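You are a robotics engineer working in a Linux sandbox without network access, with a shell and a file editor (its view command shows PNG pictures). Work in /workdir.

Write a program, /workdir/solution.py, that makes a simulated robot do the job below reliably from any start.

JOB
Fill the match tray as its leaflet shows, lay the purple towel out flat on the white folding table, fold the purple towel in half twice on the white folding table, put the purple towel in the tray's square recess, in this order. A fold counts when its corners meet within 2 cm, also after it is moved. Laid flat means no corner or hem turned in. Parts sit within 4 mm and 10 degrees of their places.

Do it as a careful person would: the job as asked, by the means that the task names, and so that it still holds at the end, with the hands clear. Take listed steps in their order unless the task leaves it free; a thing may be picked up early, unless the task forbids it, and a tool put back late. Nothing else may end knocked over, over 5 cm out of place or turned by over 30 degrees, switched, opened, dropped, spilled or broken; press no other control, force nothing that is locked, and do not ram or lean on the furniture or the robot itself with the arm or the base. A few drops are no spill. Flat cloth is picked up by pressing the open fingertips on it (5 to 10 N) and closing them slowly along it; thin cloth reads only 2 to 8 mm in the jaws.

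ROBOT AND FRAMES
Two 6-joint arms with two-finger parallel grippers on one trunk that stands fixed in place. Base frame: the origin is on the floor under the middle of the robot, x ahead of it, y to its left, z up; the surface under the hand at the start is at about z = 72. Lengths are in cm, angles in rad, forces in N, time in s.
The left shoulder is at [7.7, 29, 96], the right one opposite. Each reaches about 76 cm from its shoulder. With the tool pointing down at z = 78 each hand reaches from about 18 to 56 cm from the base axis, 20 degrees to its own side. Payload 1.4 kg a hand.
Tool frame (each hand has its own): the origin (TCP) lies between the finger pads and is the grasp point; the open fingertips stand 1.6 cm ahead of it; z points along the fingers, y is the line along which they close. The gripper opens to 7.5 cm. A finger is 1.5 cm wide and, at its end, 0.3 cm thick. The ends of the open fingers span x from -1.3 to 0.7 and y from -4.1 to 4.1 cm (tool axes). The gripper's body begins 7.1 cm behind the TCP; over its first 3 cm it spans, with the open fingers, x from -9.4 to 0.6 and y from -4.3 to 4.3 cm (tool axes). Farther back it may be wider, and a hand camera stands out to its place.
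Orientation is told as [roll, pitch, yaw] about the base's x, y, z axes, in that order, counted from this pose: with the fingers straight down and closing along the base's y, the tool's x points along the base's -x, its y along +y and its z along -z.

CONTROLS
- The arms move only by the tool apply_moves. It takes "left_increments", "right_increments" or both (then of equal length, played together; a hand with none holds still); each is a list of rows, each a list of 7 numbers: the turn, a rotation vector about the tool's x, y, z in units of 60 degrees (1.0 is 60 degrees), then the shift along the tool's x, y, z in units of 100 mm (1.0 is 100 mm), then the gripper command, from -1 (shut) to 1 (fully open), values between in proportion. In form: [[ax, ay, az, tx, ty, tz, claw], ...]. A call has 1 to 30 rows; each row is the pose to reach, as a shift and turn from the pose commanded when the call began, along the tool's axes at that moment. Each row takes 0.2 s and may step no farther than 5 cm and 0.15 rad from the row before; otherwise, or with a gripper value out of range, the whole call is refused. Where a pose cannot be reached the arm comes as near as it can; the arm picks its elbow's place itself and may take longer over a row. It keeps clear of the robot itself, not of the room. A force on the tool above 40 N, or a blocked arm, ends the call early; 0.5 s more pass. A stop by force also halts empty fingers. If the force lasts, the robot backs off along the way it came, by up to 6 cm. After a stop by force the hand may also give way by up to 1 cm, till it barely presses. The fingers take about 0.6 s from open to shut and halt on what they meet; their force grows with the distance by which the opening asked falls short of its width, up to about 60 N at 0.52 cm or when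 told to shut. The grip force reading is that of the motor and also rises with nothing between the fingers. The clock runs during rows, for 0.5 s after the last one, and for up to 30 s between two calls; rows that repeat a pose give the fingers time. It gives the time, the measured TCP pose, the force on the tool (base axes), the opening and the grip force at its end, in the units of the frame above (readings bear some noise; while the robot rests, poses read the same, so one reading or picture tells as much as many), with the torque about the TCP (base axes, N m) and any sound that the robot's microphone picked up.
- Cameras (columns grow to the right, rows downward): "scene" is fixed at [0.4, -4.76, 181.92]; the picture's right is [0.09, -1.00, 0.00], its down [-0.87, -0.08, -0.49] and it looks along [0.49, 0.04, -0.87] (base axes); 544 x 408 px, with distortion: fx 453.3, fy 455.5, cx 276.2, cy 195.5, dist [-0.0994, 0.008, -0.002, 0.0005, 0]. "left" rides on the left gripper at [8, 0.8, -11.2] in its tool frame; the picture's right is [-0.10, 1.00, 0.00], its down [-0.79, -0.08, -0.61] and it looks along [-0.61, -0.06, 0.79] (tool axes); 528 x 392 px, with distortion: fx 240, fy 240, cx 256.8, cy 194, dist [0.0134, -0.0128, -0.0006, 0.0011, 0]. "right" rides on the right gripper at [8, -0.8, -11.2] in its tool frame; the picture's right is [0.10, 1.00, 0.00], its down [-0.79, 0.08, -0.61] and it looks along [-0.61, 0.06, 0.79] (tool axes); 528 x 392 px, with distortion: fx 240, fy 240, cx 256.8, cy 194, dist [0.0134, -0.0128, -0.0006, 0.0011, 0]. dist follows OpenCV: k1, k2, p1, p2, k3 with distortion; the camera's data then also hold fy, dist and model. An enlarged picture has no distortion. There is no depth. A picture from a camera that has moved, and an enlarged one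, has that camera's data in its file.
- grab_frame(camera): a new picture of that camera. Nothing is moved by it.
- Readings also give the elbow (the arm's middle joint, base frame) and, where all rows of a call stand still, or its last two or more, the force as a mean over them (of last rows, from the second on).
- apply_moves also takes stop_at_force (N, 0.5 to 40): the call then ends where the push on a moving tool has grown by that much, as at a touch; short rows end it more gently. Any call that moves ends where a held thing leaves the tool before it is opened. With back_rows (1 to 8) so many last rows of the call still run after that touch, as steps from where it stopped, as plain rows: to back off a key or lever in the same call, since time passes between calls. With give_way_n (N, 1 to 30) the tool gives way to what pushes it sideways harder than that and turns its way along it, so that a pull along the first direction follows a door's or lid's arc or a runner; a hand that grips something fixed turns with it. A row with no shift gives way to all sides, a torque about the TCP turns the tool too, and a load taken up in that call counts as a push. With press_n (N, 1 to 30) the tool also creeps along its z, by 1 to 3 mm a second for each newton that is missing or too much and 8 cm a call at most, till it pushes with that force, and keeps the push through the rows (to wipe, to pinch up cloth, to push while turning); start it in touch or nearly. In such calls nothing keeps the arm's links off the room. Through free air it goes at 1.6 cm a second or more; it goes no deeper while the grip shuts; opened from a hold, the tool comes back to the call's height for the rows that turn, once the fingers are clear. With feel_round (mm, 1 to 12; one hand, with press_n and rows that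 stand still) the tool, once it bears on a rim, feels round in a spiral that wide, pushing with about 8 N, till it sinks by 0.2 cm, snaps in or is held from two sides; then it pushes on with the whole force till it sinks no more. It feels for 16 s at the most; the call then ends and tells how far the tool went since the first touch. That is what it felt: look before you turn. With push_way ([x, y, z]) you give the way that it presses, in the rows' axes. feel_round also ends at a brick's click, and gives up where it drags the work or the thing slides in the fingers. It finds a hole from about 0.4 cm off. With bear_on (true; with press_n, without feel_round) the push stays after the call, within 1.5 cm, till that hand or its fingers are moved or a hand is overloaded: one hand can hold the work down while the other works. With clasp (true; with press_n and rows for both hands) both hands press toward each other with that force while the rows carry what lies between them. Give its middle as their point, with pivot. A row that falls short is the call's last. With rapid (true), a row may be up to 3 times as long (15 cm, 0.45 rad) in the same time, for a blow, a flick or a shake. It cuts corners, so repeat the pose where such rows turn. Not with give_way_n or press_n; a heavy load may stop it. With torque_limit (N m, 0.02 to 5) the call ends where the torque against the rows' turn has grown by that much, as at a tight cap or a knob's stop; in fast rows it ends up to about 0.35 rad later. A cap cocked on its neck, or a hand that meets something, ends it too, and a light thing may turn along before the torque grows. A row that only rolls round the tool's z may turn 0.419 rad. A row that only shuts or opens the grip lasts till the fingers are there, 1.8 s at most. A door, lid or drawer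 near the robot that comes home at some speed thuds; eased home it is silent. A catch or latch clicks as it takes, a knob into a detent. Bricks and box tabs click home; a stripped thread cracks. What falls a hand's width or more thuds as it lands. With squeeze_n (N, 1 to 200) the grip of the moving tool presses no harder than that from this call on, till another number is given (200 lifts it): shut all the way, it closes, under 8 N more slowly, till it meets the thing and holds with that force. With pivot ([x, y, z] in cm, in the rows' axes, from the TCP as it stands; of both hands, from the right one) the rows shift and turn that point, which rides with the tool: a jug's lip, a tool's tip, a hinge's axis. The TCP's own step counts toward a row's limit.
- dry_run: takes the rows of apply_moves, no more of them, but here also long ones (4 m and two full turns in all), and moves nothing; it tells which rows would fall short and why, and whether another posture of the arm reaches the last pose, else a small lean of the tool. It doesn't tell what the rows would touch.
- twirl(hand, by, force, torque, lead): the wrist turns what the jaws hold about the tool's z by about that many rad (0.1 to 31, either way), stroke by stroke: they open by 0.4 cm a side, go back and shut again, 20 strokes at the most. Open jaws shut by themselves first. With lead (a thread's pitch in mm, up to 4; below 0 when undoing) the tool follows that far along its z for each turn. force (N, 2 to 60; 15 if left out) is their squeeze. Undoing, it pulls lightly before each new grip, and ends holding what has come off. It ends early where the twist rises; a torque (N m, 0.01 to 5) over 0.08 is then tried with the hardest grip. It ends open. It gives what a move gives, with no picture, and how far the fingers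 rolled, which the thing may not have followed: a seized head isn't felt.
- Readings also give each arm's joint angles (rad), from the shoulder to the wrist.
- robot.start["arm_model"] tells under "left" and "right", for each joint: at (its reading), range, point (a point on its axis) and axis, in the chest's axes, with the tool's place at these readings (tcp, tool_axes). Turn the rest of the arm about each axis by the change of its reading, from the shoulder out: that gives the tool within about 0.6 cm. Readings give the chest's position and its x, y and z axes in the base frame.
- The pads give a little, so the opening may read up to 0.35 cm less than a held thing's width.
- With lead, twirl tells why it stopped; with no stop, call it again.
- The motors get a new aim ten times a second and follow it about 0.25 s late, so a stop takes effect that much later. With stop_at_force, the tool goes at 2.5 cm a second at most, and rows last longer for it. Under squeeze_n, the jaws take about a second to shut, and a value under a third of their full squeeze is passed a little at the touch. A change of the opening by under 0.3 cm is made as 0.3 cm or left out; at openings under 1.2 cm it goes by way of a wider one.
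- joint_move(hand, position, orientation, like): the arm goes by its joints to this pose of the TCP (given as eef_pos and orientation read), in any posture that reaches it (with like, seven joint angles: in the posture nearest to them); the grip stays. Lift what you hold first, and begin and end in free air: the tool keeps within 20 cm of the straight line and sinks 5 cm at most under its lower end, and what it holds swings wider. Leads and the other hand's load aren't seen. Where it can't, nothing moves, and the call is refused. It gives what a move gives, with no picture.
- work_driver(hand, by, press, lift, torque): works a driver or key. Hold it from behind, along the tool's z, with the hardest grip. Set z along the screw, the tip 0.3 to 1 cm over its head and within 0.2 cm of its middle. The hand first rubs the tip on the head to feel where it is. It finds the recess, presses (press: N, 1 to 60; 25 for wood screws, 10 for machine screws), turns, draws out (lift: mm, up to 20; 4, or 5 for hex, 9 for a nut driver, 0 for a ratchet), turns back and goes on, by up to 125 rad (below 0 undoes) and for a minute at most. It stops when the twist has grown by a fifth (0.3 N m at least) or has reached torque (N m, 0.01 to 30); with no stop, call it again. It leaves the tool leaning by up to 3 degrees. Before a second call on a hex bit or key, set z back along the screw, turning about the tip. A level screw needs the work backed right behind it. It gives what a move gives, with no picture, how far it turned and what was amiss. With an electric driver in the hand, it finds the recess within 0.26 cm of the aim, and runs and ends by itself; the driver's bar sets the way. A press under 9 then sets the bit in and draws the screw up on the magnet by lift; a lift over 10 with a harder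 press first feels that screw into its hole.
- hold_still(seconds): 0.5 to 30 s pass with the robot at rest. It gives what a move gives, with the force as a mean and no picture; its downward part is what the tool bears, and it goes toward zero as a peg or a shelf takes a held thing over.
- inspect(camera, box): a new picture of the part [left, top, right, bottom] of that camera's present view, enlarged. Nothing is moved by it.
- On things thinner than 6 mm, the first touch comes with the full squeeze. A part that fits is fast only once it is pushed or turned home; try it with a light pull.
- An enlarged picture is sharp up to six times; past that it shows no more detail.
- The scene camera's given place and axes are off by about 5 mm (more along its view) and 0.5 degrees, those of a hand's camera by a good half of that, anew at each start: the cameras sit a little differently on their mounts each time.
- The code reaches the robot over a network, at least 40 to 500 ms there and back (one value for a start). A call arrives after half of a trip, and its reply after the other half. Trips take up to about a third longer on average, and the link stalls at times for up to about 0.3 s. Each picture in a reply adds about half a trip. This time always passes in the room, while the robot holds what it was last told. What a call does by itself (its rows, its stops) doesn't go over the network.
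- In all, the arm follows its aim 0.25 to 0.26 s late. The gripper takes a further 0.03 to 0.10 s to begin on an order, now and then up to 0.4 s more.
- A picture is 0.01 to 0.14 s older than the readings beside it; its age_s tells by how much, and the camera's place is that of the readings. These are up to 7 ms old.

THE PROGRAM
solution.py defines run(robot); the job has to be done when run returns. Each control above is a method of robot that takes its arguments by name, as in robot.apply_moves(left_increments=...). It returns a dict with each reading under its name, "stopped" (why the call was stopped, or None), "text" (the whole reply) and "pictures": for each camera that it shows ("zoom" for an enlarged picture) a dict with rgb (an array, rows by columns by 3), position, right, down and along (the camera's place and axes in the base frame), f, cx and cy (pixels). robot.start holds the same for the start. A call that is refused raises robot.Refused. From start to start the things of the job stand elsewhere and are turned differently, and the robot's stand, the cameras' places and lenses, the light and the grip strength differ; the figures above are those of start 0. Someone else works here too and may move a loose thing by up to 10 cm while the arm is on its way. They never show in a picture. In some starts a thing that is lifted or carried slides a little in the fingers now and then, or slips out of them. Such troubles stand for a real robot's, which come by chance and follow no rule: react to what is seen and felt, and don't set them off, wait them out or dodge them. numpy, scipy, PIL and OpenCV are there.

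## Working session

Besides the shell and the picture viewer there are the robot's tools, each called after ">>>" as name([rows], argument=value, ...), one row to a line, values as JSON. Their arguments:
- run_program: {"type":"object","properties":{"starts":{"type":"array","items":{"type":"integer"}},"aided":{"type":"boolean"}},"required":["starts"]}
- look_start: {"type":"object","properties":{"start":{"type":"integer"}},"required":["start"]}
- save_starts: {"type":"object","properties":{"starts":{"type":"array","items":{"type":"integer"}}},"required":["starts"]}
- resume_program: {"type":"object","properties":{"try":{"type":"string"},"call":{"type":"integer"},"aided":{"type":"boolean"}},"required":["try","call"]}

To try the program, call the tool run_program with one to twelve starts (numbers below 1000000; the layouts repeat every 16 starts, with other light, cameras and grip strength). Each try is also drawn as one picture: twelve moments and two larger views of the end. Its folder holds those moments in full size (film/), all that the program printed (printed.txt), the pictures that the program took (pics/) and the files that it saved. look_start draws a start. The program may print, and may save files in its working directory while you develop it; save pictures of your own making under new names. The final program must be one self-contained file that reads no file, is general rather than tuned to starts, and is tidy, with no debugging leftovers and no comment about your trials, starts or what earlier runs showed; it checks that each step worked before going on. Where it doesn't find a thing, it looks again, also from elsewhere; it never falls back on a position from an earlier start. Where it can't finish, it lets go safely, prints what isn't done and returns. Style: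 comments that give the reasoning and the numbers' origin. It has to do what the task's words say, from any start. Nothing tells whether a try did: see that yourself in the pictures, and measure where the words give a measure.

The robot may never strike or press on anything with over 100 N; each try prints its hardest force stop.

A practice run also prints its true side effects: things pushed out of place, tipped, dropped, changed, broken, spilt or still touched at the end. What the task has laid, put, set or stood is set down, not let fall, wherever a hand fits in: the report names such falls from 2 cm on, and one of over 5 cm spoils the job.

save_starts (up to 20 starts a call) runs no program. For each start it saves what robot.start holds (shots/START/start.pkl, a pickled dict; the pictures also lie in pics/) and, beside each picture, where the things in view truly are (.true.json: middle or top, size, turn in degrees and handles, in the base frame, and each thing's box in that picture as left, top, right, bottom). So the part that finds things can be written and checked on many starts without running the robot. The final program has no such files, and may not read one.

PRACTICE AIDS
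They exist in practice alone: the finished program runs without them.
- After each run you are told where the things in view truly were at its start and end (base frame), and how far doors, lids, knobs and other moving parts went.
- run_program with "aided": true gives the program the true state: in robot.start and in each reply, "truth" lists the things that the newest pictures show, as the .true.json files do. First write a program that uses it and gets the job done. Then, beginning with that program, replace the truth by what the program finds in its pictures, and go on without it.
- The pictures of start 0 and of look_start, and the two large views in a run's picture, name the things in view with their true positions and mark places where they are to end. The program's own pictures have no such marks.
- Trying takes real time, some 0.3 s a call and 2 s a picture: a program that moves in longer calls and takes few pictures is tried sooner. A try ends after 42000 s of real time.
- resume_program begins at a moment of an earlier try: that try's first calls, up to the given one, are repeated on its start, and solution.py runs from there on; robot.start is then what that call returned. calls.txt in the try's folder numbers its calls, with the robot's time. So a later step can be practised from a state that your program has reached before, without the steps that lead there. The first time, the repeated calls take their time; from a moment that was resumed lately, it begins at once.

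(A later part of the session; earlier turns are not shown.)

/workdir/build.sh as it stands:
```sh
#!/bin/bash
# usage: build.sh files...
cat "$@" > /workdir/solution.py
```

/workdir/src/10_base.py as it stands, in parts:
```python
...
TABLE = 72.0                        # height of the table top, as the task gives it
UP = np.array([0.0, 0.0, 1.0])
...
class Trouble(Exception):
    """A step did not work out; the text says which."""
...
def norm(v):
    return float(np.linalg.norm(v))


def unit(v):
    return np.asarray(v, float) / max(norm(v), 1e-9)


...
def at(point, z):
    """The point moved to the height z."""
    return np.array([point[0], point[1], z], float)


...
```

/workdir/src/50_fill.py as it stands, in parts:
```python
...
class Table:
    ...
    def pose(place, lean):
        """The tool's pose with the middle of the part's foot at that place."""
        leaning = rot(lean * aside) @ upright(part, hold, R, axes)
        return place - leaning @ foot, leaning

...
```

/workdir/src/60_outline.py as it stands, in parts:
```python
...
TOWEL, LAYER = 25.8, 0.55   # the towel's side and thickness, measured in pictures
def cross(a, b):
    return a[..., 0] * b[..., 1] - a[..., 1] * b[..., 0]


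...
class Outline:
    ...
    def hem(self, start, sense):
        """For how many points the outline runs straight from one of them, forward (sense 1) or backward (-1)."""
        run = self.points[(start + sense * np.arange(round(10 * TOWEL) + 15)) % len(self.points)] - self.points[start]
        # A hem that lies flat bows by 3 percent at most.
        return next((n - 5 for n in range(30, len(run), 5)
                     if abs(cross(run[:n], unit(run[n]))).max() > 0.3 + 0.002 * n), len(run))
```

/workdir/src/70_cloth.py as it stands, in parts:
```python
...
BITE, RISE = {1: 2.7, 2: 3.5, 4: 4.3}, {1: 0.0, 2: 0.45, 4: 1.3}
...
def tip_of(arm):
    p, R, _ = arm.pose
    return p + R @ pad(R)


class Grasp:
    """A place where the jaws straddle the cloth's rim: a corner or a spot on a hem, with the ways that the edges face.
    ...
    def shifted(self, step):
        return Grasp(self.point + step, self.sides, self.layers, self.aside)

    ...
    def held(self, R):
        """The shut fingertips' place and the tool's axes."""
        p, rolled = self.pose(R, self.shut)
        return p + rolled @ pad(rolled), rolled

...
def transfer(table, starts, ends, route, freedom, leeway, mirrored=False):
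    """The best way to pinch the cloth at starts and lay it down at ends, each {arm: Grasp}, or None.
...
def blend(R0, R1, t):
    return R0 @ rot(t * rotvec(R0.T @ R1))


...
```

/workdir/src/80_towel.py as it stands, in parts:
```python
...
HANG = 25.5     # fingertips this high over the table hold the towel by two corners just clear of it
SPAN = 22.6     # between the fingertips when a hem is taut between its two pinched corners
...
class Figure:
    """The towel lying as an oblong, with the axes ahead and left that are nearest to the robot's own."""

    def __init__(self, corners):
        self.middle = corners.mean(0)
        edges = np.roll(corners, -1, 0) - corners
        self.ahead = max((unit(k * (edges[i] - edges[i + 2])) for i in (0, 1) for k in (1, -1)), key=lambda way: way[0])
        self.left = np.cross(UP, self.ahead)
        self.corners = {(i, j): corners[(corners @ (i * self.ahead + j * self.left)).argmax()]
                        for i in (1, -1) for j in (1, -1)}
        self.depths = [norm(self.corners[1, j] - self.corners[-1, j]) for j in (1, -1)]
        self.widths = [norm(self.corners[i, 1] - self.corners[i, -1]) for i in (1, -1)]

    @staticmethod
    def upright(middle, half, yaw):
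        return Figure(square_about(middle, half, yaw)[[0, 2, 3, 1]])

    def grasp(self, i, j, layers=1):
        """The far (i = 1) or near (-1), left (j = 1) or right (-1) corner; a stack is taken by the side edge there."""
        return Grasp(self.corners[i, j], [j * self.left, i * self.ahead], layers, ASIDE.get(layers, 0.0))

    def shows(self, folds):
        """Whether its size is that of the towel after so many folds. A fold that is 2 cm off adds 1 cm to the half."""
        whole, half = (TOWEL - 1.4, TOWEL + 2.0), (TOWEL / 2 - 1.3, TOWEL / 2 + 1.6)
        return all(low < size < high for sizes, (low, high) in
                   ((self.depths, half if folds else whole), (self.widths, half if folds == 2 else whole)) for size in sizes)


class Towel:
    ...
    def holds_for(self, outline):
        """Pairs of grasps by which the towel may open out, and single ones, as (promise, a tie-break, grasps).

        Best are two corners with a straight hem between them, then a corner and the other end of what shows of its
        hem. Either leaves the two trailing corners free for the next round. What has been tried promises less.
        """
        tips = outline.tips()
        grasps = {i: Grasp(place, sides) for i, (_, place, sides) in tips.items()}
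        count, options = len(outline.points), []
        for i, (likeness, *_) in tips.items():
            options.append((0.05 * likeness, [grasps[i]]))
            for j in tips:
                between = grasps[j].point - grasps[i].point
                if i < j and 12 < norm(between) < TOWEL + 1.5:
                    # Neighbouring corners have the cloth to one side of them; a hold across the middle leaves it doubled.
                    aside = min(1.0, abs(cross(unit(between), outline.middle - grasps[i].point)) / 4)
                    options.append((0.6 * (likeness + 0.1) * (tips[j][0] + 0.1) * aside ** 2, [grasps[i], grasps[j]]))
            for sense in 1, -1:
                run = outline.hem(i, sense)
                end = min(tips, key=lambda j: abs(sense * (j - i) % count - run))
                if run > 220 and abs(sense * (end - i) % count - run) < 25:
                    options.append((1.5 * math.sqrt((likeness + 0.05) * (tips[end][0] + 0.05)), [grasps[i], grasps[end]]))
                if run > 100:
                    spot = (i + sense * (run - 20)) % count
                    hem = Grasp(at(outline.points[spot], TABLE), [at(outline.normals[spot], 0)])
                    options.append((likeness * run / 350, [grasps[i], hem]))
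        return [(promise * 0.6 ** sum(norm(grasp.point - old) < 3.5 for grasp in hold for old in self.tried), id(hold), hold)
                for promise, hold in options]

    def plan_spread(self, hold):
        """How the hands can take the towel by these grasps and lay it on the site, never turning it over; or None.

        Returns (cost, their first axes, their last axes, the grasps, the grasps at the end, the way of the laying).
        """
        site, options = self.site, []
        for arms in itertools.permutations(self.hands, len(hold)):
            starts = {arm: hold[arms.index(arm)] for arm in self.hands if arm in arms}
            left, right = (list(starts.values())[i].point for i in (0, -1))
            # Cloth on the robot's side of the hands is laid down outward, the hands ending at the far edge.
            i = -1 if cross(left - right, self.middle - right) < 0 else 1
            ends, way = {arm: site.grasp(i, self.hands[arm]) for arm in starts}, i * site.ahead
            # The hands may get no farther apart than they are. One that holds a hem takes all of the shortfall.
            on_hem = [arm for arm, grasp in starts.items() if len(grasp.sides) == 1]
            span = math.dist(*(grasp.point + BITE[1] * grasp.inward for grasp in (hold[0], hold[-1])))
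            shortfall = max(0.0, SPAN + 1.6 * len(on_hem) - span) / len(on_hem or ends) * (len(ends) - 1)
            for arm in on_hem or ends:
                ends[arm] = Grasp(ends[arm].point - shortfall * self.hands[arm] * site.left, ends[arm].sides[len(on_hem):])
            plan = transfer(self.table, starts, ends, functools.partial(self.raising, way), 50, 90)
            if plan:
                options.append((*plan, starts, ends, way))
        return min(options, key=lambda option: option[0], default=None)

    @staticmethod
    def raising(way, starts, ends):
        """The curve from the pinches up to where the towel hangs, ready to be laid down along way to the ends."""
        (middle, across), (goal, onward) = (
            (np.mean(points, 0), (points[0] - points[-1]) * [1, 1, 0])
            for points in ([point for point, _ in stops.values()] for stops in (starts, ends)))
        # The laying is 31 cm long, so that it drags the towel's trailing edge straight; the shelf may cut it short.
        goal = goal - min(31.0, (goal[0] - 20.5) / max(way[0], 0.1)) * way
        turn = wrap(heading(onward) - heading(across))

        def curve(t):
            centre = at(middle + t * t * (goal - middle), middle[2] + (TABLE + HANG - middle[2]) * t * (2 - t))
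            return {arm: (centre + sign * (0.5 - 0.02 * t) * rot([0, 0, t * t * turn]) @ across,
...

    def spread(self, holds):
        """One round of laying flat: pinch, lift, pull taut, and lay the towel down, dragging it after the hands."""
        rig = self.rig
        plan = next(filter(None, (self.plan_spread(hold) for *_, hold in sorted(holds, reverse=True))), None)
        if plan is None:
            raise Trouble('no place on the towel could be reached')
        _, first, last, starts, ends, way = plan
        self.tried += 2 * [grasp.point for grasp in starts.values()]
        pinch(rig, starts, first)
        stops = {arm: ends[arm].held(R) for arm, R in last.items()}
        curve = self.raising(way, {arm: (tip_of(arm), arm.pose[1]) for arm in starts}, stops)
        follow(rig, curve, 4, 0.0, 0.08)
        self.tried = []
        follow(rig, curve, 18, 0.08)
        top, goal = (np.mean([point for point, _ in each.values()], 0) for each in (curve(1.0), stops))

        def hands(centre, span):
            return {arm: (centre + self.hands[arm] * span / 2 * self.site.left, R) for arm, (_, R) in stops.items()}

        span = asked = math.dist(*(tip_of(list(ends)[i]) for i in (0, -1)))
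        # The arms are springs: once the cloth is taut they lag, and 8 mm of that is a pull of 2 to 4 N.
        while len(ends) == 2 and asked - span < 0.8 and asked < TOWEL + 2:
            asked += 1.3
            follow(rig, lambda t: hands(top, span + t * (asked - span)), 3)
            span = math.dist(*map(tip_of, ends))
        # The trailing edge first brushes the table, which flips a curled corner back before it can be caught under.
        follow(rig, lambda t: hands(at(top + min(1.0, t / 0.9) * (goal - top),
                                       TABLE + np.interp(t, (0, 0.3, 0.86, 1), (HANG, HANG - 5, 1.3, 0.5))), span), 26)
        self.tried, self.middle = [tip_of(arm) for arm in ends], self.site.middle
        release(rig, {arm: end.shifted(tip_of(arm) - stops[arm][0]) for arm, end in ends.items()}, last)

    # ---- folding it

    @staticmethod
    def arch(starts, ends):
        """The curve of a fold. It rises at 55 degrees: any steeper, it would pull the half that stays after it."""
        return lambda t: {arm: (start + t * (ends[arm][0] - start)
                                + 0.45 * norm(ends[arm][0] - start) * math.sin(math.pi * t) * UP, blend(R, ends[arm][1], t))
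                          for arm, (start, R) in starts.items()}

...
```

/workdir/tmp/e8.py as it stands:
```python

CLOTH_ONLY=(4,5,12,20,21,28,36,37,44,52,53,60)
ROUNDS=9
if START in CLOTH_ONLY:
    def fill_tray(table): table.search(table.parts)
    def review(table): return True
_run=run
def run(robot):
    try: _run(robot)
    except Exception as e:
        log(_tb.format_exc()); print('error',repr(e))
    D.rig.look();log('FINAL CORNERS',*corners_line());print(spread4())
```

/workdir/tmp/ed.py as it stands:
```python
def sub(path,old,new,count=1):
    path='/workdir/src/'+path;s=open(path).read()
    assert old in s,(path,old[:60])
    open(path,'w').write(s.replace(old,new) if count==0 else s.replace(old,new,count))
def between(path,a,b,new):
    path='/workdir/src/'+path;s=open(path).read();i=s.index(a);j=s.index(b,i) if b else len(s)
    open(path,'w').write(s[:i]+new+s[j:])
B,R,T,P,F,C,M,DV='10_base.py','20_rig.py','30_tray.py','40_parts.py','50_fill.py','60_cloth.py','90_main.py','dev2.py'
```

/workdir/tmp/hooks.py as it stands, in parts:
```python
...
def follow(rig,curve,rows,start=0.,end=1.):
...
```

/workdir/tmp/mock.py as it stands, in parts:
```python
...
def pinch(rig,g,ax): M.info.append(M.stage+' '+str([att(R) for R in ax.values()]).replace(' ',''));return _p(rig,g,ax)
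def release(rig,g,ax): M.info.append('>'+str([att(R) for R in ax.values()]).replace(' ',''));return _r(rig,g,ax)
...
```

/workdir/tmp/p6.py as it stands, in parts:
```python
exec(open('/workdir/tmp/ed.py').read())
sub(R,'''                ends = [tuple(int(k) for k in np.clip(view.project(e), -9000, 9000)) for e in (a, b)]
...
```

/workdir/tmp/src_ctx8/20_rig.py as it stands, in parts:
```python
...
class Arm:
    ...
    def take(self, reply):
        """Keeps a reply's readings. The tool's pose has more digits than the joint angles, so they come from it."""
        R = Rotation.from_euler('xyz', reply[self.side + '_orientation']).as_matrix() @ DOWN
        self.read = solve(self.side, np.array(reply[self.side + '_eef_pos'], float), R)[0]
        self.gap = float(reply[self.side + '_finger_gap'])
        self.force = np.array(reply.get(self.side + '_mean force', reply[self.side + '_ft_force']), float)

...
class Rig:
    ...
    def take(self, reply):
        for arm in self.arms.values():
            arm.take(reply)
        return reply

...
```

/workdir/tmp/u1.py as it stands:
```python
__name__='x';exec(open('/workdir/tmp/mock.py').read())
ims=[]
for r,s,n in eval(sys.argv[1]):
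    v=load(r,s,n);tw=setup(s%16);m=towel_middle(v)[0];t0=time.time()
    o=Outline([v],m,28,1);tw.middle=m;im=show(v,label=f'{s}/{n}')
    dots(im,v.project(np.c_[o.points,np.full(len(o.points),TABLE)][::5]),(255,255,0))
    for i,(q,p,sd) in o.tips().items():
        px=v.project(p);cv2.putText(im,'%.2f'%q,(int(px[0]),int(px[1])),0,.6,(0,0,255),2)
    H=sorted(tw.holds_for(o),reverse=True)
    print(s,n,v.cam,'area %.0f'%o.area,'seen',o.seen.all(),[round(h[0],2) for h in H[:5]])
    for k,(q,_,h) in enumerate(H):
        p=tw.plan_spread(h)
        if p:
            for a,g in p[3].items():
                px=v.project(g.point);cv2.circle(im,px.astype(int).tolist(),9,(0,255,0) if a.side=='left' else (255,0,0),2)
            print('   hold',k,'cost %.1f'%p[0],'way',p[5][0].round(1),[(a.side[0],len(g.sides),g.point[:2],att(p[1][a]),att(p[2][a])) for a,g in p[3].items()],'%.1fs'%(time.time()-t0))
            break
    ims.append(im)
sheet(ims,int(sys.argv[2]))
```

View /workdir/tmp/a.png

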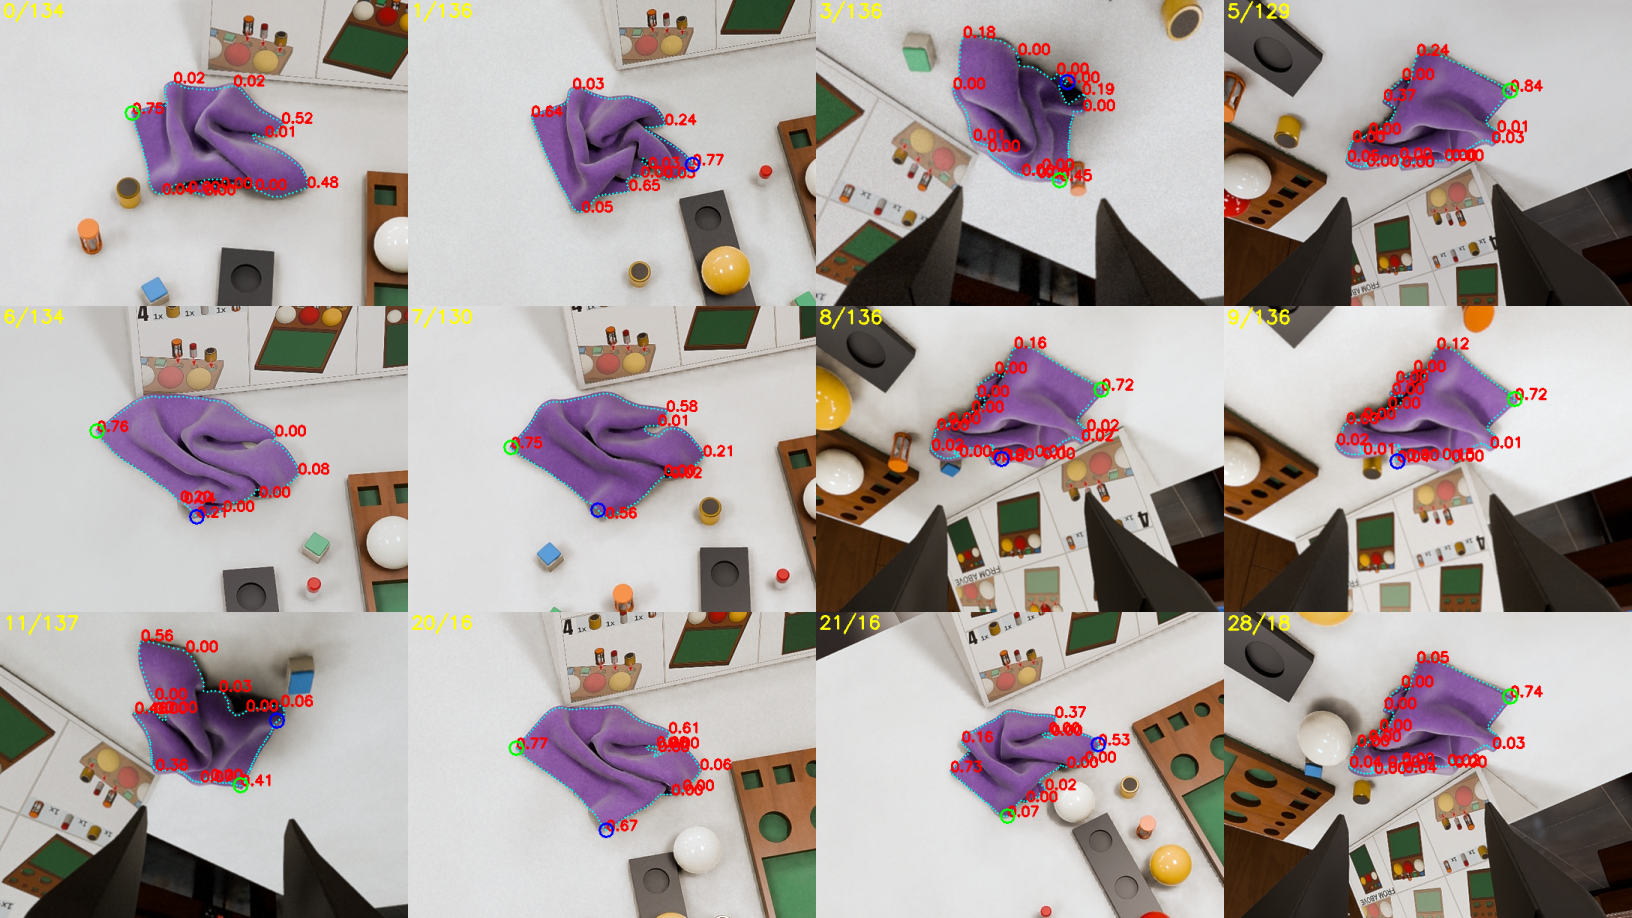

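```bash
cd /workdir && python3 - <<'EOF'
exec(open('/workdir/tmp/ed.py').read());W='80_towel.py'
sub(W,'''        hem. Either leaves the two trailing corners free for the next round. What has been tried promises less.
''','''        hem. Either leaves the two trailing corners free for the next round. Where the hands would be in each other's
        way, one of them can first tow that corner into reach. What has been tried promises less.
''')
sub(W,'''                    options.append((likeness * run / 350, [grasps[i], hem]))
''','''                    options += [(likeness * run / 350, [grasps[i], hem]), (likeness * run / 450, [grasps[i]])]
''')
between(W,"    def plan_spread(self, hold):","    @staticmethod\n    def raising",'''    def plan_spread(self, hold):
        """How the hands can take the towel by these grasps and lay it on the site, never turning it over; or None.

        Returns (cost, their first axes, their last axes, the grasps, the grasps at the end, the way of the laying).
        """
        site, options = self.site, []
        for arms in itertools.permutations(self.hands, len(hold)):
            starts = {arm: hold[arms.index(arm)] for arm in self.hands if arm in arms}
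            left, right = (list(starts.values())[i].point for i in (0, -1))
            # Cloth on the robot's side of the hands is laid down outward, the hands ending at the far edge.
            i = 1 if cross(left - right, self.middle - right) > 0 else -1
            ends, way = {arm: site.grasp(i, self.hands[arm]) for arm in starts}, i * site.ahead
            if len(hold) == 1:
                pull = ends[arms[0]].point - left
                plan = norm(pull) > 10 and transfer(self.table, starts, ends, self.towing, 50, 40)
                extra = 4 * unit(pull) @ hold[0].inward     # a tow back across the heap would only roll it over
            else:
                # The hands may get no farther apart than they are. One that holds a hem takes all of the shortfall.
                on_hem = [arm for arm, grasp in starts.items() if len(grasp.sides) == 1]
                span = math.dist(*(grasp.point + BITE[1] * grasp.inward for grasp in hold))
                shortfall = max(0.0, SPAN + 1.6 * len(on_hem) - span) / len(on_hem or ends)
                for arm in on_hem or ends:
                    ends[arm] = Grasp(ends[arm].point - shortfall * self.hands[arm] * site.left, ends[arm].sides[len(on_hem):])
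                plan, extra = transfer(self.table, starts, ends, functools.partial(self.raising, way), 50, 90), 0.0
            if plan:
                options.append((plan[0] + extra, *plan[1:], starts, ends, way))
        return min(options, key=lambda option: option[0], default=None)

    @staticmethod
    def towing(starts, ends):
        """The curve that drags the heap over the table by one corner; sideways at first, to get round the ball rest."""
        return lambda t: {arm: (start + (ends[arm][0] - start) * [t ** 1.6, t, t] + min(2.0, 20 * t, 20 - 20 * t) * UP,
                                blend(R, ends[arm][1], t)) for arm, (start, R) in starts.items()}

''')
between(W,"    def spread(self, holds):","    # ---- folding it",'''    def spread(self, holds):
        """One round of laying flat, by the most promising hold that the arms can take."""
        rig = self.rig
        plan = next(filter(None, (self.plan_spread(hold) for *_, hold in sorted(holds, reverse=True))), None)
        if plan is None:
            raise Trouble('no place on the towel could be reached')
        _, first, last, starts, ends, way = plan
        self.tried += 2 * [grasp.point for grasp in starts.values()]
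        pinch(rig, starts, first)
        stops = {arm: ends[arm].held(R) for arm, R in last.items()}
        route = self.towing if len(starts) == 1 else functools.partial(self.raising, way)
        curve = route({arm: (tip_of(arm), arm.pose[1]) for arm in starts}, stops)
        follow(rig, curve, 4, 0.0, 0.08)
        self.tried = []
        follow(rig, curve, 18, 0.08)
        if len(starts) == 2:
            self.lay(curve(1.0), stops)
            self.tried = [tip_of(arm) for arm in ends]
        self.middle = self.site.middle
        release(rig, {arm: end.shifted(tip_of(arm) - stops[arm][0]) for arm, end in ends.items()}, last)

    def lay(self, aloft, stops):
        """Pulls the hanging towel taut, and lays it down, dragging it after the hands to their stops."""
        top, goal = (np.mean([point for point, _ in each.values()], 0) for each in (aloft, stops))

        def hands(centre, span):
            return {arm: (centre + self.hands[arm] * span / 2 * self.site.left, R) for arm, (_, R) in stops.items()}

        span = asked = math.dist(*map(tip_of, stops))
        # The arms are springs: once the cloth is taut they lag, and 8 mm of that is a pull of 2 to 4 N.
        while asked - span < 0.8 and asked < TOWEL + 2:
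            asked += 1.3
            follow(self.rig, lambda t: hands(top, span + t * (asked - span)), 3)
            span = math.dist(*map(tip_of, stops))
        # The trailing edge first brushes the table, which flips a curled corner back before it can be caught under.
        follow(self.rig, lambda t: hands(at(top + min(1.0, t / 0.9) * (goal - top),
                                            TABLE + np.interp(t, (0, 0.3, 0.86, 1), (HANG, HANG - 5, 1.3, 0.5))), span), 26)

''')
EOF
time python3 tmp/u1.py "[(11,0,134),(11,1,136),(11,3,136),(11,5,129),(11,6,134),(11,7,130),(11,8,136),(11,9,136),(11,11,137),(11,20,16),(11,21,16),(11,28,18)]" 4; python3 tmp/mock.py "[0,3,9,12,13]" 1.0
```

```text
0 134 scene area 218 seen True [np.float64(0.29), 0.25, 0.19, 0.06, 0.05]
   hold 2 cost 1.2 way -1.0 [('l', 2, array([62.75,  9.25]), (-26, 31), (45, 2))] 2.4s
1 136 scene area 226 seen True [0.28, np.float64(0.26), 0.22, np.float64(0.13), 0.08]
   hold 2 cost 2.6 way -1.0 [('l', 2, array([64.8 ,  8.12]), (-37, 37), (45, 2))] 2.8s
3 136 right area 243 seen True [0.1, 0.05, 0.04, 0.03, 0.03]
   hold 3 cost 1.5 way -1.0 [('l', 2, array([60.9 , 24.56]), (-19, 18), (37, 2)), ('r', 2, array([48.49, 11.19]), (46, 31), (-233, 18))] 4.0s
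5 129 left area 212 seen True [0.27, 0.26, 0.21, 0.06, 0.06]
   hold 2 cost 0.6 way -1.0 [('l', 2, array([57.35,  3.96]), (-26, 25), (45, 2))] 5.3s
6 134 scene area 252 seen True [0.16, 0.16, 0.08, 0.07, 0.06]
   hold 0 cost 2.4 way -1.0 [('l', 2, array([65.68, 10.56]), (-13, 37), (45, 2)), ('r', 2, array([53.12, -0.66]), (66, 37), (-225, 31))] 1.0s
7 130 scene area 270 seen True [0.37, 0.34, 0.29, 0.27, np.float64(0.25)]
   hold 0 cost 2.8 way -1.0 [('l', 2, array([58.39,  9.64]), (-14, 31), (35, 2)), ('r', 1, array([47.12, -0.1 ]), (30, 43), (90, 31))] 1.7s
8 136 left area 206 seen True [0.22, 0.17, np.float64(0.08), 0.06, 0.05]
   hold 1 cost 0.7 way -1.0 [('l', 2, array([57.24,  4.37]), (-27, 25), (45, 2))] 3.0s
9 136 left area 204 seen True [0.23, 0.18, 0.12, 0.05, 0.05]
   hold 1 cost 0.5 way -1.0 [('l', 2, array([62.64,  9.38]), (-29, 31), (37, 10))] 1.6s
11 137 right area 258 seen True [0.19, 0.18, 0.15, 0.14, np.float64(0.14)]
   hold 0 cost 2.7 way -1.0 [('l', 2, array([59.21, 25.13]), (-25, 18), (27, 10)), ('r', 1, array([47.46, 17.82]), (6, 43), (82, 37))] 0.9s
20 16 scene area 259 seen True [0.4, 0.33, 0.32, 0.25, np.float64(0.21)]
   hold 0 cost 2.6 way -1.0 [('l', 2, array([64.08,  9.  ]), (-7, 37), (45, 2)), ('r', 2, array([50.33, -0.94]), (70, 43), (-225, 31))] 1.0s
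21 16 scene area 221 seen True [0.24, 0.19, np.float64(0.17), 0.07, 0.07]
   hold 1 cost 0.6 way -1.0 [('l', 2, array([57.71,  3.91]), (-24, 25), (45, 2))] 3.2s
28 18 left area 210 seen True [0.24, 0.19, 0.06, 0.05, 0.05]
   hold 1 cost 0.8 way -1.0 [('l', 2, array([57.53, -0.97]), (-26, 31), (45, 2))] 3.1s
0 tray [ 39.5 -29.9] site [41.62 12.39] -2 [True, True] 6s spread1 [(-47,10),(43,25)] >[(-45,10),(45,25)] spread-1 [(43,10),(-227,10)] >[(45,2),(-225,10)] fold1 [(-57,10),(43,25)] >[(-127,10),(-227,10)] fold2 [(-2,10)] >[(-2,10)] stow [(-2,10)] >[(0,10)]
       {'spread1': [0.19, 6.88, 4.86], 'spread-1': [0.03, 1.36, 5.98], 'fold1': [0.12, 2.87, 2.88], 'fold2': [0.41, 2.88, 9.0], 'stow': [0.27, 1.59, 9.0]}
3 tray [ 34.5 -19.9] site [39.93 23.87] -15 [True, True] 5s spread1 [(-60,10),(30,25)] >[(-53,10),(37,31)] spread-1 [(30,10),(-240,25)] >[(37,10),(-233,10)] fold1 [(-250,10),(30,25)] >[(40,10),(-240,25)] fold2 [(-15,10)] >[(-15,-7)] stow [(-195,10)] >[(0,10)]
       {'spread1': [0.15, 5.56, 5.69], 'spread-1': [0.05, 0.8, 7.13], 'fold1': [0.21, 1.44, 3.87], 'fold2': [0.41, 1.62, 9.0], 'stow': [0.24, 0.77, 9.0]}
9 tray [ 39.5 -29.9] site [42.74 15.24] -7 [True, True] 6s spread1 [(-52,10),(38,25)] >[(-53,10),(37,25)] spread-1 [(38,10),(-232,10)] >[(37,10),(-233,10)] fold1 [(-252,10),(38,25)] >[(58,10),(-232,18)] fold2 [(-7,10)] >[(-7,10)] stow [(-7,10)] >[(0,10)]
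       {'spread1': [0.18, 8.29, 4.86], 'spread-1': [0.04, 0.8, 6.05], 'fold1': [0.09, 4.63, 3.22], 'fold2': [0.41, 2.81, 9.0], 'stow': [0.27, 1.59, 9.0]}
12 tray [ 34.5 -39.9] site [39.75  5.46] -6 [True, True] 7s spread1 [(-51,10),(39,10)] >[(-45,18),(45,18)] spread-1 [(39,10),(-231,18)] >[(45,2),(-225,10)] fold1 [(-51,10),(39,10)] >[(-141,10),(-231,18)] fold2 [(-6,10)] >[(-6,2)] stow [(4,2)] >[(0,-7)]
       {'spread1': [0.36, 8.23, 3.11], 'spread-1': [0.03, 1.22, 6.06], 'fold1': [0.06, 1.42, 2.72], 'fold2': [0.29, 1.5, 9.0], 'stow': [0.24, 1.3, 9.0]}
13 tray [ 39.5 -29.9] site [39.68 12.62] 3 [True, True] 6s spread1 [(-42,10),(48,25)] >[(-45,10),(45,25)] spread-1 [(58,10),(-222,10)] >[(55,10),(-225,10)] fold1 [(-52,10),(48,25)] >[(-122,10),(-222,10)] fold2 [(3,2)] >[(3,10)] stow [(3,10)] >[(0,10)]
       {'spread1': [0.19, 6.88, 4.86], 'spread-1': [0.03, 1.41, 3.98], 'fold1': [0.25, 0.32, 2.88], 'fold2': [0.41, 1.94, 9.0], 'stow': [0.27, 1.59, 9.0]}
real	0m38.783s
user	0m37.294s
sys	0m1.025s
```

```bash
cd /workdir && ./build.sh src/[1-9]0_*.py src/dev2.py tmp/hooks.py tmp/e8.py && python3 -c "import ast;ast.parse(open('solution.py').read())"
```

```text
(no output)
```

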